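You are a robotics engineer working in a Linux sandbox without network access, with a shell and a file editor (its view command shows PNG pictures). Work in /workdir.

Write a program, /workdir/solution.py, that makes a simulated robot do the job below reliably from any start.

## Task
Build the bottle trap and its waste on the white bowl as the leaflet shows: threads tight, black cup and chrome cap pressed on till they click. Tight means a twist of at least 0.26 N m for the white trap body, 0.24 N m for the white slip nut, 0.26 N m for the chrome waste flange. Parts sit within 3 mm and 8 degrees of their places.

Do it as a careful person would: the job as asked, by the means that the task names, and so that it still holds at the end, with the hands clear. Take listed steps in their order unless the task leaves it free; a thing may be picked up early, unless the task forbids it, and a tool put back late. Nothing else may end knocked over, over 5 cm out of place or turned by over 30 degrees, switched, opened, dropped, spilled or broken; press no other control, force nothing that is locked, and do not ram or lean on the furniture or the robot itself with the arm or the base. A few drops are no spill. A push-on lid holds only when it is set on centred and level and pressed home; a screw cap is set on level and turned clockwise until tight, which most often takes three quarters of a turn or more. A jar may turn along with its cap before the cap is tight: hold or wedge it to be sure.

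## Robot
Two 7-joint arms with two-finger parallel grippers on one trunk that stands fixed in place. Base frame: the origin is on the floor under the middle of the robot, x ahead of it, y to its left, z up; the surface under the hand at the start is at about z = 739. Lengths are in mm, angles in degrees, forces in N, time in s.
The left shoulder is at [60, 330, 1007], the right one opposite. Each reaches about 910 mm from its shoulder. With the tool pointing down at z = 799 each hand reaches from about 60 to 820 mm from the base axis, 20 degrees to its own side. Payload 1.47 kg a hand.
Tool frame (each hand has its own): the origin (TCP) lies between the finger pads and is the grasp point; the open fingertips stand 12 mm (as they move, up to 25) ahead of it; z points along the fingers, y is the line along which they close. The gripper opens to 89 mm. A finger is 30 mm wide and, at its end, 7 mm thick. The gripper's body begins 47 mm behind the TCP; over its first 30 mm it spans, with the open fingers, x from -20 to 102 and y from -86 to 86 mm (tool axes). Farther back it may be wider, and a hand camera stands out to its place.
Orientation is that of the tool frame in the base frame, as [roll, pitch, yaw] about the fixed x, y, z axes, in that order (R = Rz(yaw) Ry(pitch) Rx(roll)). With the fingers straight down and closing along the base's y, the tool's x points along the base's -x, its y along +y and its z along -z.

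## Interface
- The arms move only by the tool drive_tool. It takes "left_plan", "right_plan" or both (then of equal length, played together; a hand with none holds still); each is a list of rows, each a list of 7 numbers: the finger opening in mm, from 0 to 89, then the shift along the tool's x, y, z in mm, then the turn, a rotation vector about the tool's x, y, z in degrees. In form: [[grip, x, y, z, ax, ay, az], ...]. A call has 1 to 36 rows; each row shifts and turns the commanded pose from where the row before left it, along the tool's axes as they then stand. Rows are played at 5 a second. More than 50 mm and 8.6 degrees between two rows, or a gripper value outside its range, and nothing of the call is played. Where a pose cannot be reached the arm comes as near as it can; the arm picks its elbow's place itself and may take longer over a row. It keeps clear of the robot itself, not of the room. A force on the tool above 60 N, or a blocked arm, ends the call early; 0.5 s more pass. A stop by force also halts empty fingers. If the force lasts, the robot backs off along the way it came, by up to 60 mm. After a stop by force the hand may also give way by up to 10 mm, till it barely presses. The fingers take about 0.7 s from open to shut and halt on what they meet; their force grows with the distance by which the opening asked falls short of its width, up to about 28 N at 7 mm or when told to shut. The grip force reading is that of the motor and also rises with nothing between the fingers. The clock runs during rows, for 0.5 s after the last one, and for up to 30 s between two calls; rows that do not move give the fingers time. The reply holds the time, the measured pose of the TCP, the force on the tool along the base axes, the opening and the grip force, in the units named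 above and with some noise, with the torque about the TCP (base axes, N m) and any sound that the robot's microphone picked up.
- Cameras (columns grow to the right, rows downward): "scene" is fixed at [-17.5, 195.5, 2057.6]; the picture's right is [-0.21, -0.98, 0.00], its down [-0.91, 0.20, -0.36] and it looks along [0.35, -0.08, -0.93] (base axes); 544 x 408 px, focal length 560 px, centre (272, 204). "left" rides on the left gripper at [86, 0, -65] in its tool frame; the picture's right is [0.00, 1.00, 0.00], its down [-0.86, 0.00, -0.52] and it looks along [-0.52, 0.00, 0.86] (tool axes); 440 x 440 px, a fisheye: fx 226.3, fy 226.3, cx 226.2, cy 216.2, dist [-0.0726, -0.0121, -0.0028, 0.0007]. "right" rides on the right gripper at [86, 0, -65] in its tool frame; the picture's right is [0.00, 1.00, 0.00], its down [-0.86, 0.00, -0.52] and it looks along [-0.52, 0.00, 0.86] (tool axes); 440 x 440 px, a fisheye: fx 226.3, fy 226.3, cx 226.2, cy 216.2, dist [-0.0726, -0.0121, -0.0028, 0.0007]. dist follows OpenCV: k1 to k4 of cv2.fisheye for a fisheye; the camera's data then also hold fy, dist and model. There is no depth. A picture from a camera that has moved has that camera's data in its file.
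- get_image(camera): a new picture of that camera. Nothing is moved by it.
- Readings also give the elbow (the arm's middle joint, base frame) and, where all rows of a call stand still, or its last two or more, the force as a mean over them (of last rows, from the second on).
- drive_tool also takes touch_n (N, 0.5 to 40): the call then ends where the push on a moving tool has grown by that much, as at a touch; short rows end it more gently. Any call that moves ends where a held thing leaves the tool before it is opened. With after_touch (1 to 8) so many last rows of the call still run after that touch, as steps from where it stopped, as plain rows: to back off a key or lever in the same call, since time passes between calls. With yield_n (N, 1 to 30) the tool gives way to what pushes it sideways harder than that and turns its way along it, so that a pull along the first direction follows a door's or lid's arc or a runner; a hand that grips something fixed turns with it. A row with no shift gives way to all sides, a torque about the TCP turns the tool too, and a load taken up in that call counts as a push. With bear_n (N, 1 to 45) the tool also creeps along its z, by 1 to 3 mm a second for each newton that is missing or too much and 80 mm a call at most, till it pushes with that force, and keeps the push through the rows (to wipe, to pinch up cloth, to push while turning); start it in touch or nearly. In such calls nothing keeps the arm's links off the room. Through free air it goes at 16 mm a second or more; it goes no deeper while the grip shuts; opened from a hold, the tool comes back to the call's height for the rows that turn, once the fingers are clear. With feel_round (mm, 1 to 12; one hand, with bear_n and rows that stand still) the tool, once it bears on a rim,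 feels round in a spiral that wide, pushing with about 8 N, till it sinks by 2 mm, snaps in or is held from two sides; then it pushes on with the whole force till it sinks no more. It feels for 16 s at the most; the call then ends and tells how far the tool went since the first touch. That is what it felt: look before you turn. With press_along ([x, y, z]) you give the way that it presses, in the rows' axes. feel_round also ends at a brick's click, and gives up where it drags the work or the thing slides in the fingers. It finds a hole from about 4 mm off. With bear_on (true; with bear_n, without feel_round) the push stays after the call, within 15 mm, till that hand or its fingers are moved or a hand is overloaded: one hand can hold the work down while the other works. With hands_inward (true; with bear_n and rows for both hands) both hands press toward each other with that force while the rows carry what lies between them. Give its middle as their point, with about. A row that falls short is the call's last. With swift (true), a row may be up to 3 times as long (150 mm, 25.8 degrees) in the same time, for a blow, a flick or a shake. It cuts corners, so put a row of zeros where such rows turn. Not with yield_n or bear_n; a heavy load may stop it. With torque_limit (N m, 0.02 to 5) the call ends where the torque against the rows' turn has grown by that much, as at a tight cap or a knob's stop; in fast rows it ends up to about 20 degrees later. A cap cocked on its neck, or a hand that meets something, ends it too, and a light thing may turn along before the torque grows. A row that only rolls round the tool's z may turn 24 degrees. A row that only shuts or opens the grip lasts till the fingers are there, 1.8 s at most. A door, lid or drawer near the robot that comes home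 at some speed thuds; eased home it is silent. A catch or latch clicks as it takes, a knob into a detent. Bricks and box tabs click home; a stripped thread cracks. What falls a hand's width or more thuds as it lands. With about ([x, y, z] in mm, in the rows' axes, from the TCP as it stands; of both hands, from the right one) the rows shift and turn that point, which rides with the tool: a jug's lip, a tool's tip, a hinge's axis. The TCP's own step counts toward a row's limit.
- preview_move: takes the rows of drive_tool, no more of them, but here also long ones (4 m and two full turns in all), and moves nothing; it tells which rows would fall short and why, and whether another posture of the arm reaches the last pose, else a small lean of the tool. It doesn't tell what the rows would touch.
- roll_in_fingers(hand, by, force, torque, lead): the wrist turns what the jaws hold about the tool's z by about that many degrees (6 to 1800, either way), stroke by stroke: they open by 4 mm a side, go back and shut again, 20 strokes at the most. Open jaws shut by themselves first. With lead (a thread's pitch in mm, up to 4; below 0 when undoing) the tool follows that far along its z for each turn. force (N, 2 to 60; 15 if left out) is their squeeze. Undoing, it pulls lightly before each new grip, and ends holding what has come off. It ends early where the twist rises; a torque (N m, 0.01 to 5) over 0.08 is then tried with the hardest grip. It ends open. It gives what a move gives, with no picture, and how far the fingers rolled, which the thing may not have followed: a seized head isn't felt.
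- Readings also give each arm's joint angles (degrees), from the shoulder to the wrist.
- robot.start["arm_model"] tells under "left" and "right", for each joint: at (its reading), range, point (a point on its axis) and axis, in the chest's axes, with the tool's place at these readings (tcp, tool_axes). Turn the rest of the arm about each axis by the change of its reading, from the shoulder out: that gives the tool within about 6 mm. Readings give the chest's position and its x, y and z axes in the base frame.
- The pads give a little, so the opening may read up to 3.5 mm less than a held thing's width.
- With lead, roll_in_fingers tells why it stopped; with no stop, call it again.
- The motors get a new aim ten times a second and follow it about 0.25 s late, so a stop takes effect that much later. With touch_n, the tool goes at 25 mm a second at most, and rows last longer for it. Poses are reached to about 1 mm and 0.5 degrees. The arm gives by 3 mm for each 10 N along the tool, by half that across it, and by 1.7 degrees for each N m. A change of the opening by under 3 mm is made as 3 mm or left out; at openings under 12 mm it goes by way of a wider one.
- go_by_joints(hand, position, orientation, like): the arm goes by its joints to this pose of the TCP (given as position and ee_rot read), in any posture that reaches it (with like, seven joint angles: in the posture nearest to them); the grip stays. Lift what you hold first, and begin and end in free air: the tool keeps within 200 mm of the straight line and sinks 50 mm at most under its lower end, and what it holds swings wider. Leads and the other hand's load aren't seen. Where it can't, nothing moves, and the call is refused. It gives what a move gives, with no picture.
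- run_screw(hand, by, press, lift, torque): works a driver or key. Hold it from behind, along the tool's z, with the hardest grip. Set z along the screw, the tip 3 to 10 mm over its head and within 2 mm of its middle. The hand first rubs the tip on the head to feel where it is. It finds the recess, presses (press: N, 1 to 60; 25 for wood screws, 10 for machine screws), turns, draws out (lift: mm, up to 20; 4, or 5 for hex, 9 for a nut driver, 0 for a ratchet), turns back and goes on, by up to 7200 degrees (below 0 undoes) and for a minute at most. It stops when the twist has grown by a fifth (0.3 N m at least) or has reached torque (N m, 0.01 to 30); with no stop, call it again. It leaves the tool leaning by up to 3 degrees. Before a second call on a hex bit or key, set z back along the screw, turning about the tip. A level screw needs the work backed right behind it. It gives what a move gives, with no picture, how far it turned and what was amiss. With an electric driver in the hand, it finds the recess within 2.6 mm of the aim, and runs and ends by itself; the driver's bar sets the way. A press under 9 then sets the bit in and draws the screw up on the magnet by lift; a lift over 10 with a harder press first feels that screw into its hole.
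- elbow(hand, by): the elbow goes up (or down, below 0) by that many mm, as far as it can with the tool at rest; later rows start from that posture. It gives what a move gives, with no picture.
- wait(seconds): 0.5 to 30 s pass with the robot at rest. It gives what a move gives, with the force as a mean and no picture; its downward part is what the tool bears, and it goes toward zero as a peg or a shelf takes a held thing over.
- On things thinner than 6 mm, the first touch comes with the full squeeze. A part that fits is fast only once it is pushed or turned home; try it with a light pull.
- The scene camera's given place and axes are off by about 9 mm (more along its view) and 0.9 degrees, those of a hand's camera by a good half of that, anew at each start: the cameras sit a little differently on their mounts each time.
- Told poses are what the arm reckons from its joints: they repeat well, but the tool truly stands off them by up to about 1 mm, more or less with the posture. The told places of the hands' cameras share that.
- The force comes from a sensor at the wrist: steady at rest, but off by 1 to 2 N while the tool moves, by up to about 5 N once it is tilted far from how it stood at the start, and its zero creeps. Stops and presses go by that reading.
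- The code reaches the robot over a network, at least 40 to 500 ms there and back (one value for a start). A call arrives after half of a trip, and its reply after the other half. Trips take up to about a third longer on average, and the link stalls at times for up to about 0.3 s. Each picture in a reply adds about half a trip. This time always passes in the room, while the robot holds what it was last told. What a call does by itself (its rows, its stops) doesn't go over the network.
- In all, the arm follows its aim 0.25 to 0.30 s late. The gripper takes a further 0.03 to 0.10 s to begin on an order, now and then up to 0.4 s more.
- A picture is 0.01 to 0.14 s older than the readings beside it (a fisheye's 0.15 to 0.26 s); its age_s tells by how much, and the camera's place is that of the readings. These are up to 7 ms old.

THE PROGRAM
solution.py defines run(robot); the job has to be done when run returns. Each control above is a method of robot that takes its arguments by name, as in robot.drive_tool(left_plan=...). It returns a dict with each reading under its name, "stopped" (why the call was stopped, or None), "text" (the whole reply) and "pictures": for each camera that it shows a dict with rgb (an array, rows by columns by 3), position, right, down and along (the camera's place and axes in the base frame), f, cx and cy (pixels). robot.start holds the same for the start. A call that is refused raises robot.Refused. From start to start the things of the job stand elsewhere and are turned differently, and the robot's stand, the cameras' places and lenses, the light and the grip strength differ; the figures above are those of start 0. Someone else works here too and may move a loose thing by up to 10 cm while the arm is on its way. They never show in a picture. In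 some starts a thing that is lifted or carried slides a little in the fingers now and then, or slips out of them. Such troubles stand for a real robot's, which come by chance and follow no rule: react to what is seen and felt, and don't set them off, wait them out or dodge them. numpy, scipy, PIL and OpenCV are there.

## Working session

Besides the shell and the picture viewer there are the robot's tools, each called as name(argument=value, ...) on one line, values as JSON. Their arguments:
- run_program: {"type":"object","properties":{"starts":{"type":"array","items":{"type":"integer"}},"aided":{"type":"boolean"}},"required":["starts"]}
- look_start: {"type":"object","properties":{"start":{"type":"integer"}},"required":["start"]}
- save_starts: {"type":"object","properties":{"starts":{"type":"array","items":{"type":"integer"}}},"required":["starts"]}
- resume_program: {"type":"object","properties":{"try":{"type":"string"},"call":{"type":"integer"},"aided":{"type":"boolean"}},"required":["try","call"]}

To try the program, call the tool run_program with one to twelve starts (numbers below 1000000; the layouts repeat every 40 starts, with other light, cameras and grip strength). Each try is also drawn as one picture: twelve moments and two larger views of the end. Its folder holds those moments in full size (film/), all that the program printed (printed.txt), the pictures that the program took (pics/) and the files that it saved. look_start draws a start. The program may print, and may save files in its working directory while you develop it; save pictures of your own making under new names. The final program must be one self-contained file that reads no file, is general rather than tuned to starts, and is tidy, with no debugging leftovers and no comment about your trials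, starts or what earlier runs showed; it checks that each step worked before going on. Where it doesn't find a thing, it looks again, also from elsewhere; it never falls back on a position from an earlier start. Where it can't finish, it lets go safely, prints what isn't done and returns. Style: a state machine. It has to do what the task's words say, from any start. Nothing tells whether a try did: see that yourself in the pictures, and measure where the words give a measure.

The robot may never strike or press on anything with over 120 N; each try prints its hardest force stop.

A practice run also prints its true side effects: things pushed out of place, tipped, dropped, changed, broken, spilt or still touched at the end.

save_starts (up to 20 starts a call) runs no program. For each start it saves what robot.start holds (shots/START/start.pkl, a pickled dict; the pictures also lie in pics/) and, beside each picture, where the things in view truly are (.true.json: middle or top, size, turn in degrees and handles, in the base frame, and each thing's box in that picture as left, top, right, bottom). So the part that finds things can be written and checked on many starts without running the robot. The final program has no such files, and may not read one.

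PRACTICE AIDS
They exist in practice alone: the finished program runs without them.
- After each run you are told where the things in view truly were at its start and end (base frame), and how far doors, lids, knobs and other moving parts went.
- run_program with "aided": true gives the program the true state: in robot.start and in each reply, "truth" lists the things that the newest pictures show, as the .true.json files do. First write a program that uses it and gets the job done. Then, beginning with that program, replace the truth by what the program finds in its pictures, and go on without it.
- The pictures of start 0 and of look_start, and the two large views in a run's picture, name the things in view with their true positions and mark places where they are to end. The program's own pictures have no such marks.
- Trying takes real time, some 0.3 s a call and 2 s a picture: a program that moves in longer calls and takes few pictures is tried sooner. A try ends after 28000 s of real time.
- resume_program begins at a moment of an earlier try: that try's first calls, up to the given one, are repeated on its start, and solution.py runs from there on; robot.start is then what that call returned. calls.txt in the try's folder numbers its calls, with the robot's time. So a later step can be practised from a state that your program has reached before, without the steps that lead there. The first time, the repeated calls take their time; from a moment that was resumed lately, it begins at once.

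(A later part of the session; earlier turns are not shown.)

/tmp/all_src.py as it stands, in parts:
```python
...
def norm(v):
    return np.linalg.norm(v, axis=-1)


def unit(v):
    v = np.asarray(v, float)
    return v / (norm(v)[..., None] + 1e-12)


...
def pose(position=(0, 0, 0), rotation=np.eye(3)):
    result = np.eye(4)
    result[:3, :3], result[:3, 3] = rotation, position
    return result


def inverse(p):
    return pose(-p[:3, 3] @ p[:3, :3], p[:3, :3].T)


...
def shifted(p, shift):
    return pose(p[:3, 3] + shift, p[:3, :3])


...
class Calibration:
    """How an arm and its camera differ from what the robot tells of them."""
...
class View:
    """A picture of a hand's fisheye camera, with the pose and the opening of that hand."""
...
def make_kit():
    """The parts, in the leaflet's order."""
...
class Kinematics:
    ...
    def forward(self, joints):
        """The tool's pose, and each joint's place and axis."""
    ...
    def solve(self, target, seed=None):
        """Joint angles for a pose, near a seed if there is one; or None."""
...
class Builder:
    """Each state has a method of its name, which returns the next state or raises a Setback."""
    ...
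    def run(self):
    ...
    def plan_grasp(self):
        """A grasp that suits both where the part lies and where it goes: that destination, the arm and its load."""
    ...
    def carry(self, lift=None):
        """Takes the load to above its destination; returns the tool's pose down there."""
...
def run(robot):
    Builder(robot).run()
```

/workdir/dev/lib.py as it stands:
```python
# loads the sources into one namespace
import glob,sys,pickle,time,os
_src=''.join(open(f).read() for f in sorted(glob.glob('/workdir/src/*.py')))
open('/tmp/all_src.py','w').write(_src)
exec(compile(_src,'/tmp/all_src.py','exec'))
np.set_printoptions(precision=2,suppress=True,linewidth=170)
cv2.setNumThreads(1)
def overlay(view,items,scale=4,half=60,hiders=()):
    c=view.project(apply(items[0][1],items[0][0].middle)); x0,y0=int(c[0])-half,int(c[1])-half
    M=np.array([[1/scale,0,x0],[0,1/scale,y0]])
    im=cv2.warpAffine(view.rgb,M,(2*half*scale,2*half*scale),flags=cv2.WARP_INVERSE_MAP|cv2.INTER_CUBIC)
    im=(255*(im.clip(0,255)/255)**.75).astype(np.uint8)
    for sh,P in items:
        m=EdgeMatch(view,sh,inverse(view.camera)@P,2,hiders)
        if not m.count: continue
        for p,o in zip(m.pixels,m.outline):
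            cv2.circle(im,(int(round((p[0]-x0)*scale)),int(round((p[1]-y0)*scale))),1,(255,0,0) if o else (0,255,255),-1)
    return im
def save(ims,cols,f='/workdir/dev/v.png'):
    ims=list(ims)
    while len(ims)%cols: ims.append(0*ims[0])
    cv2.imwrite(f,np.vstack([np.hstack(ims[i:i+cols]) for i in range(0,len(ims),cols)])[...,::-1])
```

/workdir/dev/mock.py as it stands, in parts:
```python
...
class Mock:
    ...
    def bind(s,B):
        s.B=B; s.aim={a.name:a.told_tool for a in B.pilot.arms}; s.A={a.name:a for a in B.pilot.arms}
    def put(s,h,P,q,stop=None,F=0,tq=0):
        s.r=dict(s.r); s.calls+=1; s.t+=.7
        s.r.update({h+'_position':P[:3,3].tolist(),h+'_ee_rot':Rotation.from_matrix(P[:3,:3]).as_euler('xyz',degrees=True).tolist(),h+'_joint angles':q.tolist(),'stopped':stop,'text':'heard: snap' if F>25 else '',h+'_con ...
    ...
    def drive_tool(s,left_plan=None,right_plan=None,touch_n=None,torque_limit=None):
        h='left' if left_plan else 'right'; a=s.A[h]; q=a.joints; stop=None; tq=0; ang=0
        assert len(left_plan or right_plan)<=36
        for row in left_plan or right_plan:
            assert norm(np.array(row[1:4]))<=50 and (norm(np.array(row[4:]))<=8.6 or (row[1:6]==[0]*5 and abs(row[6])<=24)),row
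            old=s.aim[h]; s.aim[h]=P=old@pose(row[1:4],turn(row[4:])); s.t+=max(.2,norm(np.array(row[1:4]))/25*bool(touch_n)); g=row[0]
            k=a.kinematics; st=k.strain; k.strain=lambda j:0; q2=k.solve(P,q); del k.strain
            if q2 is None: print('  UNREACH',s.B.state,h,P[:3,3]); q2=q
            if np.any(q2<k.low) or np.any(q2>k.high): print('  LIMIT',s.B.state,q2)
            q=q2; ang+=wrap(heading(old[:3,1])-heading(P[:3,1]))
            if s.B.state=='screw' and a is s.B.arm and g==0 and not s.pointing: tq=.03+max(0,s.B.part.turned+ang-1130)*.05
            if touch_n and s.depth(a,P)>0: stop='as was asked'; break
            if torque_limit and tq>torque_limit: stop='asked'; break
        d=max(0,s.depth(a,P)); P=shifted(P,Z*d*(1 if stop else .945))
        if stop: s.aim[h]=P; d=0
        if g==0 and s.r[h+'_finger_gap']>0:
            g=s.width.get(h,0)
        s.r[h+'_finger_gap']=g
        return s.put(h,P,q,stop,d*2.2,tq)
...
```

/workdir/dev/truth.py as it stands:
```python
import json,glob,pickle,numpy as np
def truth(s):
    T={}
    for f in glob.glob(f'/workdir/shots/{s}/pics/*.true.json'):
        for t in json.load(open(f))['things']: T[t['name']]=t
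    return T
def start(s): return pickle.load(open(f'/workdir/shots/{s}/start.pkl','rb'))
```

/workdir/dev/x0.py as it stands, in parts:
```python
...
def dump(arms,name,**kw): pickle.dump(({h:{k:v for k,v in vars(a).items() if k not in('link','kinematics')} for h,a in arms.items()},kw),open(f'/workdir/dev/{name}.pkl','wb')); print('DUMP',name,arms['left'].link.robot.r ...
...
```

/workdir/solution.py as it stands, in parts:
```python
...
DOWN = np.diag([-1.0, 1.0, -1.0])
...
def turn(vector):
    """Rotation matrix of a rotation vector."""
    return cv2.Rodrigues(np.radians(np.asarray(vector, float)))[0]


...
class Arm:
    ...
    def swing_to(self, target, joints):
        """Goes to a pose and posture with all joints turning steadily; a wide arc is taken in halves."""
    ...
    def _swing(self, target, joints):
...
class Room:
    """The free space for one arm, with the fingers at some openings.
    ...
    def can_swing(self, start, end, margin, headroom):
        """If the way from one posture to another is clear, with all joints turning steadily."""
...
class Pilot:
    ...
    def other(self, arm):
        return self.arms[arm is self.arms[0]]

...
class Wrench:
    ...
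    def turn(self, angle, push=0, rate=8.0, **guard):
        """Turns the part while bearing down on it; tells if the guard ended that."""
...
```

```bash
cd /workdir; grep -v "^    \." runs/020_start24/log.txt | grep -v "see_load\|is_at" | cut -c1-200 | head -90
```

```text
== calibrate - 0 0s real 0
   mount 0.90 [ 4.4  0.  -2.1] [-0.4 -0.  -0.4] true [658.0, -22.0, 786.0] z2 yaw-85 t0 err [0.  0.5 0.3] t0.0 yaw0
   pressed bowl 0.7 clicks 0
   mount 0.90 [ 4.3  0.4 -2.7] [-0.4 -0.  -0.4] true [658.0, -22.0, 786.0] z-0 yaw-85 t0 err [-0.1  0.6  1. ] t0.0 yaw0
   mount 0.76 [-3.5 -6.5 -4.2] [ 0.1 -0.2  0.8] true [658.0, -22.0, 786.0] z5 yaw-85 t0 err [ 0.7  1.6 -4.1] t0.0 yaw0
   pressed bowl 4.8 clicks 0
   mount 0.77 [-3.2 -4.3 -8.3] [ 0.  -0.3  1.3] true [658.0, -22.0, 786.0] z4 yaw-85 t0 err [-0.4  1.   0.6] t0.0 yaw0
   board [612.8 -21.9 759. ] -85.5 [318. 148.] {'name': 'trap parts board', 'centre': [613.0, -25.0, 762.0], 'size': [640.0, 300.0, 25.0], 'yaw': -85.0, 'tilt': 0, 'foot_top_z': [749.0, 774.0]}
   leaflet [904.6   2.  885.9] -85.5 467.99999999999994 {'name': 'trap leaflet', 'centre': [913.0, -7.0, 882.0], 'size': [420.0, 193.0, 265.0], 'yaw': -85.0, 'tilt': 0, 'foot_top_z': [749.0, 1015.0]}
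== survey - 63 106s real 95
   found seal true [537.0, 66.0, 763.0] z-1 yaw-4 t0 err [0.9 0.1 0.5] t0.0 yaw0
   found body true [768.0, 262.0, 776.0] z-32 yaw28 t104 err [ 0.7 -0.3  0.1] t103.5 yaw28 bowl yaw-85 t0 body yaw28
   found pipe true [585.0, -59.0, 806.0] z-1 yaw-166 t0 err [ 0.5 -0.1  0.5] t0.0 yaw0
   found washer true [621.0, 247.0, 763.0] z-1 yaw111 t0 err [0.2 0.4 0.5] t0.0 yaw0
   found nut true [458.0, -115.0, 765.0] z-11 yaw-161 t15 err [0.4 1.  2.1] t14.8 yaw-0 bowl yaw-85 t0 body yaw28
   found cup true [695.0, -206.0, 781.0] z-1 yaw96 t0 err [-1.3 -3.2  1. ] t0.0 yaw-0
   found gasket true [754.0, -309.0, 764.0] z-1 yaw-89 t0 err [ 0.4 -0.7  0.5] t0.0 yaw-90
   found flange true [594.0, -298.0, 774.0] z-1 yaw-167 t0 err [-1.  -0.1  1. ] t0.0 yaw90
   found catcher true [552.0, -150.0, 780.0] z-1 yaw-16 t0 err [0.9 0.6 1. ] t0.0 yaw0
   found cap true [600.0, -220.0, 768.0] z-1 yaw93 t0 err [-1.4 -0.8  0.5] t0.0 yaw0
== choose - 102 160s real 157
== locate seal 102 160s real 157
   refine seal 0.83 true [537.0, 66.0, 763.0] z-1 yaw-4 t0 err [0.3 0.4 0.5] t0.0 yaw0
== grasp seal 110 186s real 179
   refine seal 0.83 true [537.0, 66.0, 763.0] z-1 yaw-4 t0 err [0.4 0.5 0.5] t0.0 yaw0
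   load right lean 0 State.SET_ON
== set_on seal 118 198s real 191
   support 0.67 [ 0.4  0.2 -0. ] true [658.0, -22.0, 786.0] z-1 yaw-85 t0 err [0.3 0.8 1. ] t0.0 yaw-0
== press seal 129 213s real 214
   pressed seal -0.4 clicks 0
== check seal 139 229s real 244
   fit find_on_stack seal 0.79 moved [-0.3 -0.3 -1.7] true [658.0, -22.0, 813.0] z49 yaw-33 t0 err [ 0.   0.5 -1.2] t0.9 yaw-30
== choose seal 145 237s real 251
== locate pipe 145 237s real 251
   refine pipe 0.76 true [585.0, -59.0, 806.0] z-1 yaw-166 t0 err [0.3 0.5 0.5] t0.0 yaw0
== grasp pipe 152 247s real 261
   refine pipe 0.77 true [585.0, -59.0, 806.0] z-1 yaw-166 t0 err [0.4 0.7 0.5] t0.0 yaw0
   load right lean 0 State.SET_DOWN
== set_down pipe 161 260s real 275
== choose pipe 168 274s real 291
== locate body 168 274s real 291
LOCATE: there is no way to take the white trap body
== recover body 168 274s real 291
== choose body 168 274s real 291
== locate body 168 274s real 291
LOCATE: there is no way to take the white trap body
== recover body 168 274s real 292
== choose body 168 274s real 292
== locate body 168 274s real 292
there is no way to take the white trap body
RESULT setbacks built 1 t=274 real=292 locate(body)@168: there is no way to take the white trap body | locate(body)@168: there is no way to take the white trap body | locate(body)@168: there is no way
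```

```bash
cd /workdir; cat > dev/shots.py <<'E'
from lib import *
def load(run):
    S=pickle.load(open(f'/workdir/runs/{run}/shots.pkl','rb'))
    for s in S:
        v=View.__new__(View); vars(v).update(s['view']); v.rgb=s['rgb'].astype(np.float32); v.calibration=Calibration(); vars(v.calibration).update(s['cal']); s['v']=v
    return S
KIT={p.name.split()[-1]:p for p in make_kit()}
if __name__=='__main__':
    S=load(sys.argv[1])
    if len(sys.argv)==2:
        for i,s in enumerate(S): print(i,s['n'],s['state'],s['part'] and s['part'].split()[-1],s['arm'][0],end='; ')
    else:
        ims=[S[int(i)]['rgb'] for i in sys.argv[2:]]; save(ims,min(3,len(ims)))
E
cd dev; python3 shots.py 020_start1; python3 shots.py 020_start1 0 1 2 6 7 8
```

```text
0 6 calibrate None l; 1 9 calibrate None l; 2 12 calibrate None l; 3 15 calibrate None l; 4 18 calibrate None l; 5 21 calibrate None l; 6 36 calibrate None r; 7 39 calibrate None r; 8 42 calibrate None r; 9 45 calibrate None r; 10 48 calibrate None r; 11 51 calibrate None r; 12 66 survey None r; 13 69 survey None r; 14 72 survey None r; 15 75 survey None r; 16 78 survey None r; 17 81 survey None r; 18 87 survey None l; 19 90 survey None l; 20 93 survey None l; 21 96 survey None l; 22 99 survey None l; 23 102 survey None l; 24 106 locate seal l; 25 109 locate seal l; 26 112 grasp seal l; 27 117 grasp seal l; 28 120 set_on seal l; 29 139 check seal l; 30 142 check seal l; 31 146 locate body l; 32 149 locate body l; 33 153 grasp body l; 34 158 grasp body l; 
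```

View /workdir/dev/v.png

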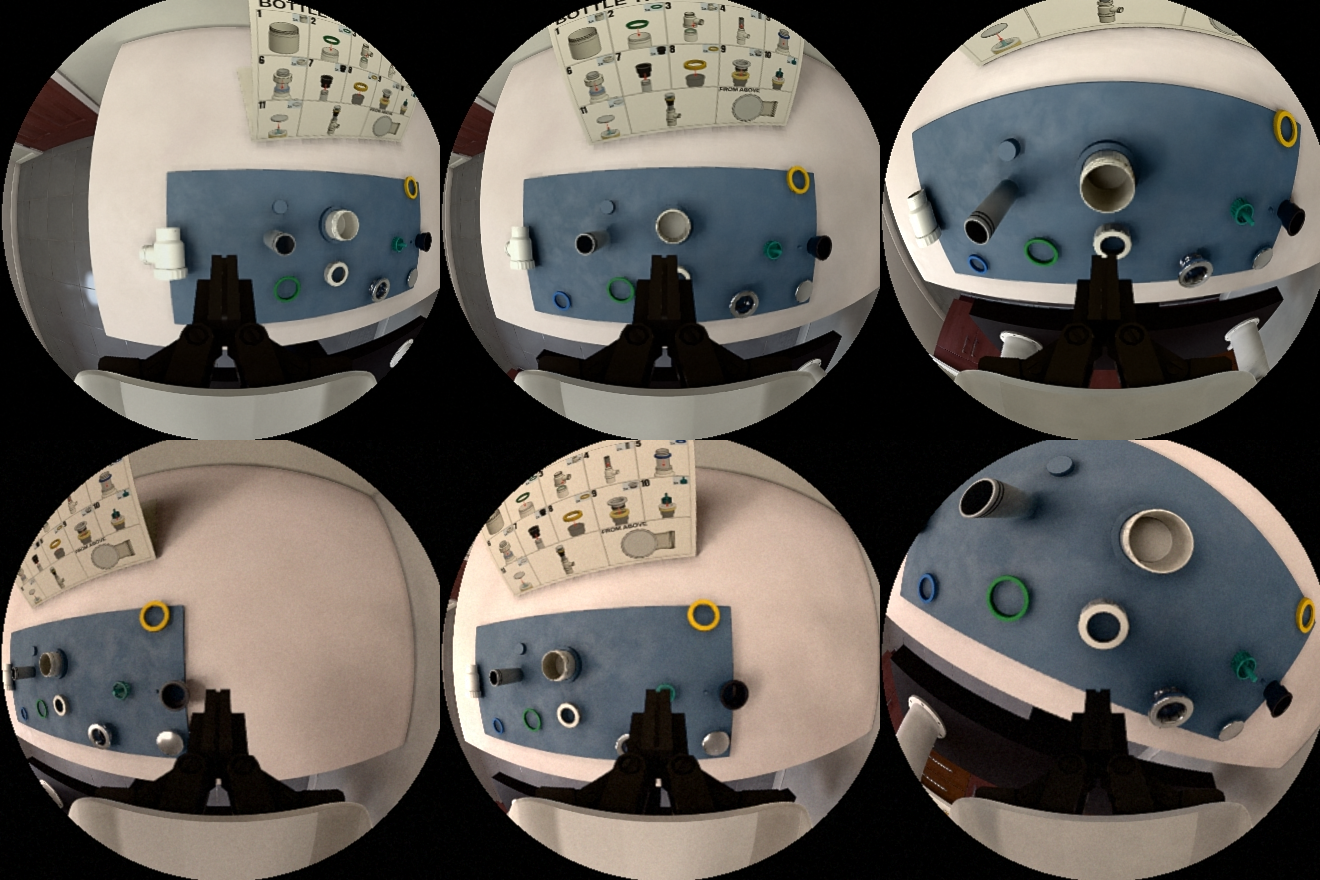

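```bash
cd /workdir; tail -5 runs/020_start1/calls.txt | cut -c1-400; ls runs/020_start1 runs/020_start1/pics | head -20; cd dev;  python3 shots.py 020_start3 33 34; python3 - <<'E'
from truth import start
s=start(0); import numpy as np
m=s['arm_model']['left']
for k in m: print(k,np.array(m[k]).round(2).tolist())
E
```

```text
156 270.1 s drive_tool
157 271.5 s wait
158 271.8 s get_image
159 274.3 s drive_tool
160 276.6 s go_by_joints
runs/020_start1:
calls.txt
film
film.png
log.txt
pics
printed.txt
shots.pkl
solution.py

runs/020_start1/pics:
000_left.json
000_left.png
000_right.json
000_right.png
000_scene.json
000_scene.png
007_left.json
007_left.png
011_left.json
at [69.53, -34.36, -39.61, 122.8, -21.15, 85.3, -142.9]
range [[-175.0, 175.0], [-116.0, 118.0], [-175.0, 175.0], [-3.0, 181.0], [-175.0, 175.0], [-95.0, 178.0], [-175.0, 175.0]]
point [[60.0, 330.0, 0.0], [60.0, 330.0, 0.0], [2.2, 484.9, 241.9], [45.2, 465.4, 264.7], [339.4, 278.7, 308.8], [339.4, 278.7, 308.8], [400.1, 232.9, 211.8]]
axis [[0.0, 0.0, -1.0], [0.94, 0.35, 0.0], [0.2, -0.53, -0.83], [0.54, 0.76, -0.36], [-0.8, 0.6, 0.08], [0.6, 0.8, -0.0], [-0.0, 0.0, 1.0]]Traceback (most recent call last):
  File "<stdin>", line 4, in <module>
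numpy._core._exceptions._UFuncOutputCastingError: Cannot cast ufunc 'multiply' output from dtype('float64') to dtype('bool') with casting rule 'same_kind'
```

View /workdir/dev/v.png

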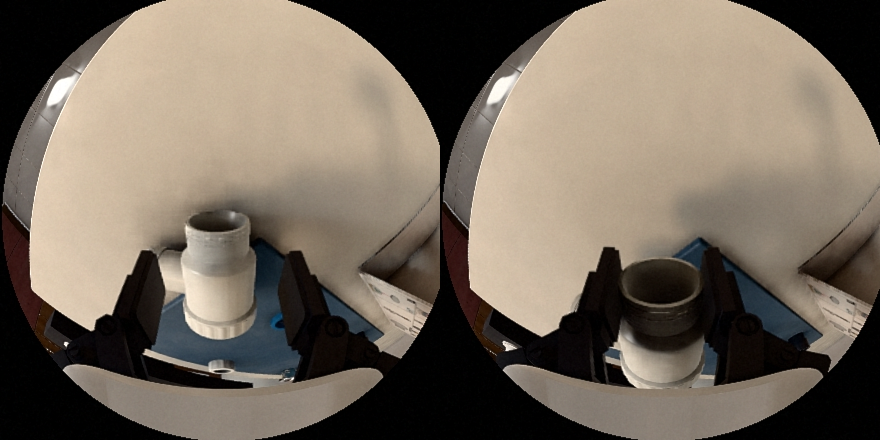

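```bash
cd /workdir/dev; cat > replay.py <<'E'
# puts the mock into the state of a shot of a real run
from shots import *
import mock
def state_at(run,i,n=None):
    S=load(run); s=S[i]; n=int(run.split('start')[1])%40
    M=mock.Mock(n); M.pointing=False; M.width={}; B=Builder(M); M.bind(B); B.state=s['state']
    for p in B.bench.kit: p.pose=s['poses'][p.name]
    B.bench.level=s['level']; B.bench.board=shifted(M.board,Z*(s['level']-M.board[2,3])); B.bench.half_size=np.array([319,149.]); B.bench.leaflet=M.leaf
    for a in B.pilot.arms:
        P=s['v'].told_tool if a.name==s['arm'] else a.home
        M.put(a.name,P,a.kinematics.solve(P)); M.r[a.name+'_finger_gap']=s['gap'] if a.name==s['arm'] else 0; B.link.readings=M.r; a.aim=M.aim[a.name]=P
        if a.name==s['arm']: B.arm=a
    B.part=next((p for p in B.bench.kit if p.name==s['part']),None)
    return B,M,S
E
cat > t8.py <<'E'
from replay import *
B,M,S=state_at('020_start1',32)
B.bench.stack=B.bench.kit[:2]
B.destination,arm,load=B.plan_grasp()
P=S[34]['v'].told_tool; q=arm.kinematics.solve(P); print(q,(B.part.pose@inverse(load.in_tool))[:3,3])
M.put('left',P,q); B.link.readings=M.r; arm.aim=M.aim['left']=P; arm.load=load; B.part.pose=None
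g=M.go_by_joints
def gj(**k):
    a=arm.joints; b=np.array(k['like']); print('swing',a,b)
    for t in np.linspace(0,1,6): print('   ',arm.kinematics.forward(a+t*(b-a))[0][:3,3],arm.kinematics.forward(a+t*(b-a))[0][:3,2])
    return g(**k)
M.go_by_joints=gj
B.carry(23)
E
OMP_NUM_THREADS=1 python3 t8.py
```

```text
[-10.22  27.32   0.   101.68   4.1   71.74  -9.69] [535.04 397.48 783.57]
swing [-10.34  20.74   0.    94.27   3.86  85.7   -8.81] [ -2.86  10.13   0.   119.49 -25.33  17.76  10.36]
    [535.03 400.36 930.46] [-0.33 -0.13 -0.93]
    [566.68 416.35 919.63] [-0.18  0.01 -0.98]
    [599.2  423.07 919.16] [-0.    0.12 -0.99]
    [630.07 417.13 927.34] [ 0.19  0.19 -0.96]
    [655.88 396.72 941.94] [ 0.38  0.2  -0.9 ]
    [672.75 361.92 960.67] [ 0.55  0.16 -0.82]
swing [ -2.86  10.13   0.   119.49 -25.33  17.76  10.36] [  4.63  -0.49   0.   144.7  -54.53 -50.19  29.53]
    [672.75 361.92 960.67] [ 0.55  0.16 -0.82]
    [676.87 314.79 981.54] [ 0.69  0.05 -0.72]
    [ 665.15  259.2  1003.11] [ 0.78 -0.1  -0.61]
    [ 635.8   200.45 1024.63] [ 0.82 -0.29 -0.5 ]
    [ 588.82  144.58 1046.02] [ 0.78 -0.49 -0.38]
    [ 526.21   97.69 1067.72] [ 0.68 -0.68 -0.26]
```

```bash
cd /workdir; cat > dev/e16.py <<'E'

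import time,pickle,sys
np.set_printoptions(precision=0,suppress=True,linewidth=200)
def run(robot):
    out=sys.stdout; sys.stdout=open('log.txt','w',buffering=1)
    B=Builder(robot); t0=time.time(); data=[]
    rng=np.random.default_rng(int(np.sum(robot.start['pictures']['left']['rgb'])))
    for a in B.pilot.arms: a.swing_to(a.home,a.kinematics.solve(a.home))
    arm=B.pilot.arms[rng.integers(2)]; K=arm.kinematics; room=Room(B.bench,arm,[89],other=B.pilot.other(arm)); B.bench.level=770
    def go(q):
        a=arm.joints; P=K.forward(q)[0]
        try: arm._swing(P,q); r=''
        except Setback as e: r=str(e)
        data.append((arm.name,a,q,arm.joints,r)); 
        if r or np.abs(arm.joints-q).max()>12: print(arm.name,a,q,arm.joints,r)
        return not r
    n=bad=0
    while time.time()-t0<240:
        tilt=rng.choice([0,30,60,75,86,90]); R=turn(Z*rng.uniform(0,360))@DOWN@turn(Y*tilt*rng.choice([1,-1]))
        P=pose([rng.uniform(420,740),rng.uniform(-150,430)*arm.side,rng.uniform(920,1100)],R); q=K.solve(P)
        if q is None or not room.can_swing(arm.joints,q,15,0): continue
        n+=1
        if not go(q):
            bad+=1; a=arm.joints
            for t in (.25,.5,.75,1): print('  step',t,go(a+t*(q-a)))
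    pickle.dump(data,open('data.pkl','wb')); sys.stdout=out; print(n,bad)
E
cat src/*.py dev/e16.py > solution.py
```

```text
(no output)
```

run_program(starts=[3,24,64,43,83,104], aided=true)

```text
start 3: the program ran to its end; ended at 303 s after 82 calls; force stops 0; side effects: none; picture: runs/021_start3/film.png
truly, at the start (base frame, mm): green bowl seal middle [464.0, 68.0, 754.0], turned -171.0 degrees; grey inlet pipe middle [691.0, 184.0, 799.0], turned -83.0 degrees; blue cone washer middle [691.0, 265.0, 756.0], turned 22.0 degrees; yellow basin gasket middle [513.0, -148.0, 757.0], turned 73.0 degrees; teal hair catcher middle [627.0, -225.0, 774.0], turned -175.0 degrees; white trap body middle [694.0, 417.0, 770.0], turned 144.0 degrees; white slip nut middle [505.0, 173.0, 762.0], turned -76.0 degrees; black waste cup middle [742.0, -4.0, 775.0], turned -12.0 degrees; chrome waste flange middle [540.0, -56.0, 768.0], turned 0.0 degrees; chrome waste cap middle [650.0, -118.0, 761.0], turned -87.0 degrees; trap parts board middle [626.0, 60.0, 755.0], turned -83.0 degrees; white trap bowl middle [670.0, 65.0, 780.0], turned -83.0 degrees
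truly, at the end (base frame, mm): green bowl seal middle [464.0, 68.0, 754.0], turned -171.0 degrees; grey inlet pipe middle [691.0, 184.0, 799.0], turned -83.0 degrees; blue cone washer middle [691.0, 265.0, 756.0], turned 22.0 degrees; yellow basin gasket middle [513.0, -148.0, 757.0], turned 73.0 degrees; teal hair catcher middle [627.0, -225.0, 774.0], turned -175.0 degrees; white trap body middle [694.0, 417.0, 770.0], turned 144.0 degrees; white slip nut middle [505.0, 173.0, 762.0], turned -76.0 degrees; black waste cup middle [742.0, -4.0, 775.0], turned -12.0 degrees; chrome waste flange middle [540.0, -56.0, 768.0], turned 0.0 degrees; chrome waste cap middle [650.0, -118.0, 761.0], turned -87.0 degrees; white trap bowl middle [670.0, 65.0, 780.0], turned -83.0 degrees; trap parts board middle [626.0, 60.0, 755.0], turned -83.0 degrees; trap leaflet middle [911.0, 71.0, 875.0], turned -84.0 degrees
80 0

start 24: the program ran to its end; ended at 296 s after 82 calls; force stops 0; side effects: none; picture: runs/021_start24/film.png
truly, at the start (base frame, mm): green bowl seal middle [537.0, 66.0, 763.0], turned -4.0 degrees; grey inlet pipe middle [585.0, -59.0, 806.0], turned -166.0 degrees; blue cone washer middle [621.0, 247.0, 763.0], turned 111.0 degrees; yellow basin gasket middle [754.0, -309.0, 764.0], turned -89.0 degrees; teal hair catcher middle [552.0, -150.0, 780.0], turned -16.0 degrees; white trap body middle [768.0, 262.0, 776.0], turned 28.0 degrees; white slip nut middle [458.0, -115.0, 765.0], turned -161.0 degrees; black waste cup middle [695.0, -206.0, 781.0], turned 96.0 degrees; chrome waste flange middle [594.0, -298.0, 774.0], turned -167.0 degrees; chrome waste cap middle [600.0, -220.0, 768.0], turned 93.0 degrees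; trap parts board middle [613.0, -25.0, 762.0], turned -85.0 degrees; white trap bowl middle [658.0, -22.0, 786.0], turned -85.0 degrees
truly, at the end (base frame, mm): green bowl seal middle [537.0, 66.0, 763.0], turned -4.0 degrees; grey inlet pipe middle [585.0, -59.0, 806.0], turned -166.0 degrees; blue cone washer middle [621.0, 247.0, 763.0], turned 111.0 degrees; yellow basin gasket middle [754.0, -309.0, 764.0], turned -89.0 degrees; teal hair catcher middle [552.0, -150.0, 780.0], turned -16.0 degrees; white trap body middle [768.0, 262.0, 776.0], turned 28.0 degrees; white slip nut middle [458.0, -115.0, 765.0], turned -161.0 degrees; black waste cup middle [695.0, -206.0, 781.0], turned 96.0 degrees; chrome waste flange middle [594.0, -298.0, 774.0], turned -167.0 degrees; chrome waste cap middle [600.0, -220.0, 768.0], turned 93.0 degrees; trap parts board middle [613.0, -25.0, 762.0], turned -85.0 degrees; white trap bowl middle [658.0, -22.0, 786.0], turned -85.0 degrees; trap leaflet middle [913.0, -7.0, 882.0], turned -85.0 degrees
80 0

start 64: the program ran to its end; ended at 304 s after 80 calls; force stops 0; side effects: none; picture: runs/021_start64/film.png
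truly, at the start (base frame, mm): green bowl seal middle [537.0, 66.0, 763.0], turned -4.0 degrees; grey inlet pipe middle [585.0, -59.0, 806.0], turned -166.0 degrees; blue cone washer middle [621.0, 247.0, 763.0], turned 111.0 degrees; yellow basin gasket middle [754.0, -309.0, 764.0], turned -89.0 degrees; teal hair catcher middle [552.0, -150.0, 780.0], turned -16.0 degrees; white trap body middle [764.0, 263.0, 777.0], turned 31.0 degrees; white slip nut middle [458.0, -115.0, 765.0], turned -161.0 degrees; black waste cup middle [695.0, -206.0, 781.0], turned 96.0 degrees; chrome waste flange middle [594.0, -298.0, 774.0], turned -167.0 degrees; chrome waste cap middle [600.0, -220.0, 768.0], turned 93.0 degrees; trap parts board middle [613.0, -25.0, 762.0], turned -85.0 degrees; white trap bowl middle [658.0, -22.0, 786.0], turned -85.0 degrees
truly, at the end (base frame, mm): green bowl seal middle [537.0, 66.0, 763.0], turned -4.0 degrees; grey inlet pipe middle [585.0, -59.0, 806.0], turned -166.0 degrees; blue cone washer middle [621.0, 247.0, 763.0], turned 111.0 degrees; yellow basin gasket middle [754.0, -309.0, 764.0], turned -89.0 degrees; teal hair catcher middle [552.0, -150.0, 780.0], turned -16.0 degrees; white trap body middle [764.0, 263.0, 777.0], turned 31.0 degrees; white slip nut middle [458.0, -115.0, 765.0], turned -161.0 degrees; black waste cup middle [695.0, -206.0, 781.0], turned 96.0 degrees; chrome waste flange middle [594.0, -298.0, 774.0], turned -167.0 degrees; chrome waste cap middle [600.0, -220.0, 768.0], turned 93.0 degrees
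78 0

start 43: the program ran to its end; ended at 296 s after 82 calls; force stops 0; side effects: none; picture: runs/021_start43/film.png
truly, at the start (base frame, mm): green bowl seal middle [464.0, 68.0, 754.0], turned -171.0 degrees; grey inlet pipe middle [691.0, 184.0, 799.0], turned -83.0 degrees; blue cone washer middle [691.0, 265.0, 756.0], turned 22.0 degrees; yellow basin gasket middle [513.0, -148.0, 757.0], turned 73.0 degrees; teal hair catcher middle [627.0, -225.0, 774.0], turned -175.0 degrees; white trap body middle [695.0, 414.0, 770.0], turned 143.0 degrees; white slip nut middle [505.0, 173.0, 762.0], turned -76.0 degrees; black waste cup middle [742.0, -4.0, 775.0], turned -12.0 degrees; chrome waste flange middle [540.0, -56.0, 768.0], turned 0.0 degrees; chrome waste cap middle [650.0, -118.0, 761.0], turned -87.0 degrees; trap parts board middle [626.0, 60.0, 755.0], turned -83.0 degrees; white trap bowl middle [670.0, 65.0, 780.0], turned -83.0 degrees
truly, at the end (base frame, mm): green bowl seal middle [464.0, 68.0, 754.0], turned -171.0 degrees; grey inlet pipe middle [691.0, 184.0, 799.0], turned -83.0 degrees; blue cone washer middle [691.0, 265.0, 756.0], turned 22.0 degrees; yellow basin gasket middle [513.0, -148.0, 757.0], turned 73.0 degrees; teal hair catcher middle [627.0, -225.0, 774.0], turned -175.0 degrees; white trap body middle [695.0, 414.0, 770.0], turned 143.0 degrees; white slip nut middle [505.0, 173.0, 762.0], turned -76.0 degrees; black waste cup middle [742.0, -4.0, 775.0], turned -12.0 degrees; chrome waste flange middle [540.0, -56.0, 768.0], turned 0.0 degrees; chrome waste cap middle [650.0, -118.0, 761.0], turned -87.0 degrees; white trap bowl middle [670.0, 65.0, 780.0], turned -83.0 degrees; trap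 parts board middle [626.0, 60.0, 755.0], turned -83.0 degrees; trap leaflet middle [911.0, 71.0, 875.0], turned -84.0 degrees
76 1

start 83: the program ran to its end; ended at 309 s after 76 calls; force stops 0; side effects: none; picture: runs/021_start83/film.png
truly, at the start (base frame, mm): green bowl seal middle [464.0, 68.0, 754.0], turned -171.0 degrees; grey inlet pipe middle [691.0, 184.0, 799.0], turned -83.0 degrees; blue cone washer middle [691.0, 265.0, 756.0], turned 22.0 degrees; yellow basin gasket middle [513.0, -148.0, 757.0], turned 73.0 degrees; teal hair catcher middle [627.0, -225.0, 774.0], turned -175.0 degrees; white trap body middle [692.0, 416.0, 770.0], turned 143.0 degrees; white slip nut middle [505.0, 173.0, 762.0], turned -76.0 degrees; black waste cup middle [742.0, -4.0, 775.0], turned -12.0 degrees; chrome waste flange middle [540.0, -56.0, 768.0], turned 0.0 degrees; chrome waste cap middle [650.0, -118.0, 761.0], turned -87.0 degrees; trap parts board middle [626.0, 60.0, 755.0], turned -83.0 degrees; white trap bowl middle [670.0, 65.0, 780.0], turned -83.0 degrees
truly, at the end (base frame, mm): green bowl seal middle [464.0, 68.0, 754.0], turned -171.0 degrees; grey inlet pipe middle [691.0, 184.0, 799.0], turned -83.0 degrees; blue cone washer middle [691.0, 265.0, 756.0], turned 22.0 degrees; yellow basin gasket middle [513.0, -148.0, 757.0], turned 73.0 degrees; teal hair catcher middle [627.0, -225.0, 774.0], turned -175.0 degrees; white trap body middle [692.0, 416.0, 770.0], turned 143.0 degrees; white slip nut middle [505.0, 173.0, 762.0], turned -76.0 degrees; black waste cup middle [742.0, -4.0, 775.0], turned -12.0 degrees; chrome waste flange middle [540.0, -56.0, 768.0], turned 0.0 degrees; chrome waste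 cap middle [650.0, -118.0, 761.0], turned -87.0 degrees; white trap bowl middle [670.0, 65.0, 780.0], turned -83.0 degrees; trap parts board middle [626.0, 60.0, 755.0], turned -83.0 degrees
74 0

start 104: the program ran to its end; ended at 300 s after 90 calls; force stops 0; side effects: none; picture: runs/021_start104/film.png
truly, at the start (base frame, mm): green bowl seal middle [537.0, 66.0, 763.0], turned -4.0 degrees; grey inlet pipe middle [585.0, -59.0, 806.0], turned -166.0 degrees; blue cone washer middle [621.0, 247.0, 763.0], turned 111.0 degrees; yellow basin gasket middle [754.0, -309.0, 764.0], turned -89.0 degrees; teal hair catcher middle [552.0, -150.0, 780.0], turned -16.0 degrees; white trap body middle [767.0, 263.0, 776.0], turned 25.0 degrees; white slip nut middle [458.0, -115.0, 765.0], turned -161.0 degrees; black waste cup middle [695.0, -206.0, 781.0], turned 96.0 degrees; chrome waste flange middle [594.0, -298.0, 774.0], turned -167.0 degrees; chrome waste cap middle [600.0, -220.0, 768.0], turned 93.0 degrees; trap parts board middle [613.0, -25.0, 762.0], turned -85.0 degrees; white trap bowl middle [658.0, -22.0, 786.0], turned -85.0 degrees
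truly, at the end (base frame, mm): green bowl seal middle [537.0, 66.0, 763.0], turned -4.0 degrees; grey inlet pipe middle [585.0, -59.0, 806.0], turned -166.0 degrees; blue cone washer middle [621.0, 247.0, 763.0], turned 111.0 degrees; yellow basin gasket middle [754.0, -309.0, 764.0], turned -89.0 degrees; teal hair catcher middle [552.0, -150.0, 780.0], turned -16.0 degrees; white trap body middle [767.0, 263.0, 776.0], turned 25.0 degrees; white slip nut middle [458.0, -115.0, 765.0], turned -161.0 degrees; black waste cup middle [695.0, -206.0, 781.0], turned 96.0 degrees; chrome waste flange middle [594.0, -298.0, 774.0], turned -167.0 degrees; chrome waste cap middle [600.0, -220.0, 768.0], turned 93.0 degrees
80 2
```

```bash
cd /workdir; cat runs/021_*/log.txt | cut -c1-220 | head -50; cd dev; cat > t9.py <<'E'
from lib import *
import mock
B=Builder(mock.Mock(3)); K={a.name:a.kinematics for a in B.pilot.arms}
D=[d for f in glob.glob('/workdir/runs/021_*/data.pkl') for d in pickle.load(open(f,'rb'))]
R=[]
for h,a,q,got,r in D:
    P=np.array([K[h].forward(a+t*(q-a))[0][:3,3] for t in np.linspace(0,1,21)]); u=unit(P[-1]-P[0]); d=P-P[0]; t=np.clip(d@u,0,norm(P[-1]-P[0]))
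    R.append((norm(d-t[:,None]*u).max(),min(P[0,2],P[-1,2])-P[:,2].min(),bool(r),np.abs(got-q).max(),q[5],q[3]))
R=np.array(R); print(R[R[:,2]>0]); ok=R[R[:,2]==0]; print(np.percentile(ok,[0,5,50,90,95,99,100],axis=0))
E
python3 t9.py
```

```text
left [ 57.  21.  -1.  90. -60.  85. 111.] [ 27. -17.   0. 152.  67. -26. -49.] [ 57.  21.  -1.  90. -60.  85. 111.] go_by_joints was refused: it found no way there; nothing moved
  step 0.25 True
  step 0.5 True
  step 0.75 True
  step 1 True
left [  25.   39.    3.   78.  -23.   38. -140.] [ -8.  12.   0. 145. -62. -79.  20.] [  94.  -82.  -81.  134. -177.   -3.   99.] 
left [  -1.   14.    1.  125.   80.   78. -138.] [ -37.   -2.    0.  141.   70.   87. -140.] [ -20.   -2.  -16.  140.   70.   87. -140.] 
left [ 12.  27.   0.  67.  -3. 116.  -7.] [ 67.   5.   0. 125.  76. -68. -48.] [ 12.  27.   0.  67.  -3. 116.  -7.] go_by_joints was refused: it found no way there; nothing moved
  step 0.25 True
  step 0.5 True
  step 0.75 True
  step 1 True
left [20. 44. -0. 69. 83. 68. 71.] [ 32.   7.   0. 141.  25. -56. -13.] [-38.  44.  88. 135.  31. -75. -58.] 
left [ 24.  46.   3.  50.  -2.  84. -37.] [ 50. -19.   0. 156.  65. -64. -38.] [112. -32. -54. 153.  60. -87. -53.] 
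left [ -1. -20.   2. 136. -39. -14.  36.] [ 44.  17.   0. 146.  -9. -69.   3.] [ 74.  19. -32. 146. -10. -71.  13.] 
left [ 74.  19. -32. 146. -10. -71.  13.] [ 10.  -2.   0. 103.  -0.  79.  10.] [ 31.  -2. -20. 104.  -1.  78.  11.] 
left [ -32.   24.    1.   89.   41.  112. -136.] [ -13.   -3.    0.  152.  -40.  -61. -160.] [-102.   74.  107.  141. -152.   20.  -94.] 
left [14. 30. -1. 70.  1. 80. 25.] [ 50.  20.   0. 121.  30. -55. 162.] [119.  68. -96. 112. 166.  20.  80.] 
left [ 21.  20.   4.  73.  12. 114.  28.] [  38.  -13.    0.  140.  -21.  -40. -163.] [ -75.   36.  127.  124. -156.   15.  -51.] 
left [ -7. -10.  -4. 133.  -1.  57. -65.] [ -1. -11.   0. 159. -55. -70.  25.] [ 96. -78. -56. 168.  29. -37. -82.] 
left [ 28.  -9.  -1. 125.  -0.  64.  13.] [  9.   2.   0. 136.  59. -65. -35.] [-96. -70.  64. 148. -22. -26.  80.] 
left [ 39.   2.   2.  97. -30.  87. 102.] [ 15.  29.   0. 110. -60. -66.  35.] [136. -79. -79. 128.  22. -18. -96.] 
left [-14.   4.   2. 110.  -0.  66. -30.] [   8.   -5.    0.  138.  -49.  -50. -147.] [ 101.  -52.  -68.  125. -156.    8.  -71.] 
left [   6.   -1.   10.  112.   28.   83. -120.] [  2. -13.   0. 154. -39. -58.  23.] [-90. -56.  68. 146. -37. -92.  73.] 
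right [ 40.  35.   1.  71. -32.  77. 100.] [ 55.   1.   0. 157.  77. -80. -22.] [ 40.  35.   1.  71. -32.  77. 100.] go_by_joints was refused: it found no way there; nothing moved
  step 0.25 True
  step 0.5 True
  step 0.75 True
  step 1 True
right [ 31.  -5.  -0. 123. -34.  55.  87.] [ 37.  43.   0.  89.  35. -47. -25.] [-102.  -80.   86.   98.  -15.  -32.   95.] 
right [48. 27.  3. 67. -1. 86.  9.] [ 44.  27.   0. 144.   5. -82.  -1.] [108.  74. -79. 146.   5. -76.  71.] 
right [ 57.  35.   1.  64. -28.  93. -65.] [ 30.  35.   0.  84. -37. -30.  32.] [ 63.  56. -71.  73. -39. -50.  87.] 
right [ 63.  56. -71.  73. -39. -50.  87.] [ 53.   8.   0. 131.  18. -50. -12.] [-12.  56.  98. 123.  28. -71. -77.] 
right [ 19.  -5.   2. 158.  78. -80. -26.] [ 44.   2.   0. 122.  29. -38. 157.] [ 30.   2.  14. 122.  30. -38. 156.] 
left [ 39.  25.   2.  81.  -1.  74. -74.] [ 38.  17.   0. 111. -33. -42.  26.] [ 92.  49. -86. 103. -34. -65.  77.] 
right [ 36.   2.  -6.  99.   0.  79. 102.] [   9.    0.    0.  102.   26.   94. -122.] [  21.    0.  -12.  102.   26.   94. -122.] 
right [  -4.    5.   -7.  118.  -30.  -32. -154.] [ 40.   1.   0. 119.  81.  29.  81.] [ 25.   1.  16. 119.  81.  29.  81.] 
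right [  0.   1.   8. 132.  78. -56. -48.] [ 12.   3.   0. 153.  49. -69. -18.] [-91. -79.  70. 161. -24. -41.  88.] 
[[113.29  61.39   1.   160.28 -26.42 151.58]
 [210.1   24.     1.   183.91 -68.21 125.11]
 [191.62  28.52   1.   157.15 -80.35 157.08]]
[[  0.96   0.     0.     0.11 -82.19  39.73]
 [  5.78   0.     0.     0.3  -56.28  52.28]
 [ 42.96   0.     0.     1.71  74.1  100.27]
 [132.65  51.35   0.     6.56 110.24 135.96]
 [172.11  80.92   0.    10.48 127.56 144.67]
 [227.89 123.88   0.   114.39 146.04 157.5 ]
 [507.84 167.92   0.   139.14 157.94 162.82]]
```

```bash
cd /workdir/dev; cat >> t9.py <<'E'
print(R[(R[:,3]>12)]); ok=R[(R[:,2]==0)&(R[:,3]<12)]; print(np.percentile(ok,[50,90,95,99,100],axis=0))
E
python3 t9.py | tail -34; grep -n "go<approach J\|swing" /workdir/runs/020_start1/log.txt | tail -3
```

```text
 [172.11  80.92   0.    10.48 127.56 144.67]
 [227.89 123.88   0.   114.39 146.04 157.5 ]
 [507.84 167.92   0.   139.14 157.94 162.82]]
[[113.29  61.39   1.   160.28 -26.42 151.58]
 [ 70.17   0.     0.   114.61 -79.01 145.15]
 [ 20.05   0.     0.    16.56  87.13 140.52]
 [210.1   24.     1.   183.91 -68.21 125.11]
 [150.17  96.3    0.    88.   -56.34 140.58]
 [195.67   0.     0.    62.37 -63.62 155.98]
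 [ 52.59   0.     0.    31.9  -69.3  146.49]
 [155.37  43.66   0.    20.21  78.76 103.29]
 [202.53 119.7    0.   111.89 -60.79 151.52]
 [191.62  28.52   1.   157.15 -80.35 157.08]
 [104.11   5.02   0.   139.14 -47.26  88.58]
 [153.58  46.27   0.    79.4  -81.96 144.42]
 [ 92.27   4.25   0.    71.4  -30.21  84.37]
 [ 67.68   0.     0.    97.5  -49.85 130.57]
 [ 86.76   0.     0.    14.4  -37.9  122.15]
 [109.51   0.     0.    85.7  -42.49 110.68]
 [121.95   6.34   0.   136.73 -54.82 121.37]
 [153.95  29.83   0.   135.1  -39.64 140.48]
 [137.58   0.     0.   107.5  -70.33 158.84]
 [171.88   0.     0.   114.32 -65.19 136.07]
 [103.41  22.81   0.   131.27 -65.73 109.69]
 [133.83   0.     0.   107.5  -50.18 138.16]
 [180.48  30.92   0.    92.64 -57.9  154.21]
 [  9.49   4.02   0.    12.1   93.86 101.59]
 [ 83.46   5.96   0.    15.8   29.08 119.33]
 [  0.96   0.     0.   106.31 -69.38 153.31]]
[[ 40.91   0.     0.     1.6   76.23  98.26]
 [123.19  51.57   0.     4.67 110.97 133.83]
 [167.06  79.03   0.     7.2  128.42 138.91]
 [228.44 127.58   0.     9.65 146.24 155.21]
 [507.84 167.92   0.    10.53 157.94 162.82]]
105:    . 128 224s l go<approach J [535.8  87.8 862.4] F [ 0.3  0.  -0.6] Tz -0.01 g 38.8 dq0 j3=0
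127:    . 151 262s l go<approach J [534.6 400.6 830.1] F [ 0.5  0.1 -0.6] Tz -0.01 g 62.0 dq0 j3=0
139:    . 160 277s l go<approach J [ 636.7  369.3 1006.3] F [ 0.4  0.3 -1.5] Tz 0.00 g 41.2 dq2 j3=2
```

```bash
cd /workdir/dev; cat >> t9.py <<'E'
np.set_printoptions(precision=0)
print('XXXX')
for (h,a,q,got,r),x in zip(D,R):
    if q[5]<15: print(h[0],a,q,'REF' if r else 'ok' if x[3]<15 else 'WRONG',x[:2])
E
python3 t9.py | sed -n '/XXXX/,$p' | sed 's/\.//g; s/  */ /g' | sort -k3 -t']' | head -80
```

```text
XXXX
l [ 57 21 -1 90 -60 85 111] [ 27 -17 0 152 67 -26 -49] REF [113 61]
r [ 40 35 1 71 -32 77 100] [ 55 1 0 157 77 -80 -22] REF [192 29]
l [ 12 27 0 67 -3 116 -7] [ 67 5 0 125 76 -68 -48] REF [210 24]
r [ 0 1 8 132 78 -56 -48] [ 12 3 0 153 49 -69 -18] WRONG [1 0]
l [ 39 2 2 97 -30 87 102] [ 15 29 0 110 -60 -66 35] WRONG [103 23]
r [ 31 -5 -0 123 -34 55 87] [ 37 43 0 89 35 -47 -25] WRONG [104 5]
l [ 39 25 2 81 -1 74 -74] [ 38 17 0 111 -33 -42 26] WRONG [110 0]
l [14 30 -1 70 1 80 25] [ 50 20 0 121 30 -55 162] WRONG [122 6]
l [-14 4 2 110 -0 66 -30] [ 8 -5 0 138 -49 -50 -147] WRONG [134 0]
l [ -7 -10 -4 133 -1 57 -65] [ -1 -11 0 159 -55 -70 25] WRONG [138 0]
l [20 44 -0 69 83 68 71] [ 32 7 0 141 25 -56 -13] WRONG [150 96]
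l [ 21 20 4 73 12 114 28] [ 38 -13 0 140 -21 -40 -163] WRONG [154 30]
r [48 27 3 67 -1 86 9] [ 44 27 0 144 5 -82 -1] WRONG [154 46]
l [ 28 -9 -1 125 -0 64 13] [ 9 2 0 136 59 -65 -35] WRONG [172 0]
l [ 6 -1 10 112 28 83 -120] [ 2 -13 0 154 -39 -58 23] WRONG [180 31]
l [ 24 46 3 50 -2 84 -37] [ 50 -19 0 156 65 -64 -38] WRONG [196 0]
l [ -32 24 1 89 41 112 -136] [ -13 -3 0 152 -40 -61 -160] WRONG [203 120]
l [ -1 -20 2 136 -39 -14 36] [ 44 17 0 146 -9 -69 3] WRONG [53 0]
r [ 63 56 -71 73 -39 -50 87] [ 53 8 0 131 18 -50 -12] WRONG [68 0]
l [ 25 39 3 78 -23 38 -140] [ -8 12 0 145 -62 -79 20] WRONG [70 0]
r [ 57 35 1 64 -28 93 -65] [ 30 35 0 84 -37 -30 32] WRONG [92 4]
l [ -16 47 -0 78 85 91 -125] [ 39 5 0 123 36 -9 147] ok [101 55]
r [ 38 12 2 93 -24 94 -52] [ 32 -4 0 148 -20 -41 12] ok [102 49]
l [ 21 25 -2 84 -17 96 -35] [ 32 10 0 122 55 -18 135] ok [112 27]
r [ 11 10 3 109 -82 24 -85] [ 51 24 0 100 72 -60 -52] ok [119 3]
l [ 14 -0 4 127 -43 -8 -140] [ -7 4 0 129 -44 -35 31] ok [12 0]
l [ 38 2 4 121 3 29 31] [ 35 -8 -0 136 35 1 -9] ok [12 0]
l [-38 44 88 135 31 -75 -58] [ 45 9 0 113 55 -26 -46] ok [123 95]
l [ 22 -16 0 133 76 26 -91] [ 39 13 0 103 66 11 -72] ok [14 0]
r [-38 4 -4 110 45 108 48] [ 8 1 0 132 78 -56 -48] ok [140 49]
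l [ -9 40 1 80 77 80 -118] [ 6 8 0 118 -51 -29 -139] ok [141 78]
r [ 44 57 -1 40 -25 65 60] [ 31 -20 0 159 61 -67 -35] ok [142 0]
r [ 39 17 -2 105 56 -27 -46] [ 26 20 0 109 58 -57 -41] ok [15 0]
l [ 8 -18 1 129 0 68 151] [ 2 -6 0 133 -73 -45 53] ok [157 0]
r [ 51 10 0 136 49 -41 9] [ 55 1 0 157 77 -80 -22] ok [16 0]
r [-12 56 98 123 28 -71 -77] [ 20 -6 0 159 78 -80 -26] ok [169 107]
l [ 92 49 -86 103 -34 -65 77] [ -5 -7 0 153 -82 -67 35] ok [169 17]
r [ 54 1 1 157 77 -80 -21] [ 19 9 0 126 87 -66 -47] ok [17 0]
r [ 23 -2 0 135 -52 86 -42] [ 26 11 0 122 -56 -55 -143] ok [173 42]
r [ 6 -10 1 123 16 39 151] [ 35 2 0 120 -89 -59 62] ok [182 0]
l [ 38 -8 -4 136 33 1 -7] [ 27 -17 0 152 67 -26 -49] ok [19 0]
l [ 27 18 1 110 87 -62 -54] [ 38 0 0 125 -59 -48 -135] ok [192 0]
l [ 14 -19 -1 145 -91 -65 57] [ -1 1 0 119 59 -26 -50] ok [194 0]
r [-31 21 -2 99 44 123 38] [ 60 6 0 134 60 -49 -36] ok [194 115]
l [ 37 16 3 96 35 23 -26] [ 53 11 0 111 56 -22 -37] ok [21 0]
r [44 27 1 92 -5 38 69] [ 48 18 0 114 22 -2 39] ok [22 0]
l [ 23 5 9 125 -65 112 -43] [ 45 -6 0 130 40 -23 -34] ok [230 150]
l [ 40 13 0 115 77 -22 -63] [ 28 18 0 110 88 -62 -54] ok [27 0]
l [ 30 -8 1 126 -22 37 -138] [ 7 -9 0 141 -62 -21 49] ok [29 0]
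l [ 39 -22 -1 138 -12 36 -158] [ 14 -24 0 154 -27 -27 21] ok [29 0]
r [ 24 25 2 108 -42 -33 30] [ 24 14 0 116 -34 -45 -155] ok [3 0]
r [ 31 -21 0 159 61 -67 -35] [ 31 31 0 104 88 -66 -47] ok [31 0]
l [119 68 -96 112 166 20 80] [ 13 -19 0 145 -91 -65 57] ok [373 165]
r [ -2 9 -2 91 0 80 118] [ 21 26 0 104 63 -18 128] ok [43 0]
r [108 74 -79 146 5 -76 71] [ 64 39 0 102 80 -82 -38] ok [46 17]
r [ 18 5 -3 108 0 67 31] [ 41 27 0 100 82 -25 -65] ok [49 0]
l [ 55 11 -2 111 56 -21 -37] [ 67 5 0 125 76 -68 -48] ok [5 0]
l [ 44 50 -2 48 -24 64 59] [ 35 8 0 129 25 -34 -18] ok [51 0]
l [ 16 20 2 89 20 46 -42] [ 18 -0 0 127 -44 -8 -140] ok [56 0]
l [ 24 25 0 88 -10 38 20] [ 28 22 0 107 32 -28 155] ok [56 0]
r [ 19 9 -1 126 87 -66 -47] [ 25 -22 0 142 83 -48 -62] ok [6 0]
l [ 34 10 1 107 23 39 -45] [ 40 13 0 114 79 -22 -64] ok [60 0]
r [-20 5 -2 97 31 78 -95] [ 26 -11 0 137 64 -12 -57] ok [60 0]
l [ 4 -2 -2 118 0 65 -144] [ 5 8 0 124 36 -14 149] ok [61 1]
r [ 9 9 1 117 -102 20 -66] [ 38 17 0 104 57 -27 -48] ok [62 1]
r [ 37 4 -2 122 -28 30 50] [ -11 5 0 118 -30 -32 -155] ok [66 0]
l [ 19 -21 -0 161 54 -47 148] [ 35 -7 0 147 60 -49 144] ok [7 0]
r [ 16 12 -4 105 1 64 124] [ -1 -16 0 134 78 13 -85] ok [70 0]
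r [ 64 39 -0 102 80 -82 -38] [ 25 25 0 107 -44 -33 32] ok [76 0]
l [ -1 -3 6 127 91 27 -107] [ 28 -16 0 163 31 -45 163] ok [77 47]
r [ 48 18 0 114 23 -2 39] [ 51 9 0 136 50 -41 9] ok [8 0]
l [ -4 10 2 104 71 25 -85] [ 4 -3 0 148 -1 -40 1] ok [80 26]
l [ 14 58 2 54 63 110 60] [ 39 -17 0 145 26 -36 -20] ok [82 17]
l [ -6 5 -4 122 22 26 144] [ 45 6 0 130 88 -44 -53] ok [87 0]
l [ 8 20 -3 72 1 87 113] [ 2 -20 0 137 -35 -14 32] ok [87 0]
r [ 19 -5 2 158 78 -80 -26] [ 44 2 0 122 29 -38 157] ok [87 0]
l [34 31 0 72 -0 77 47] [ 18 -21 0 162 54 -47 148] ok [92 0]
```

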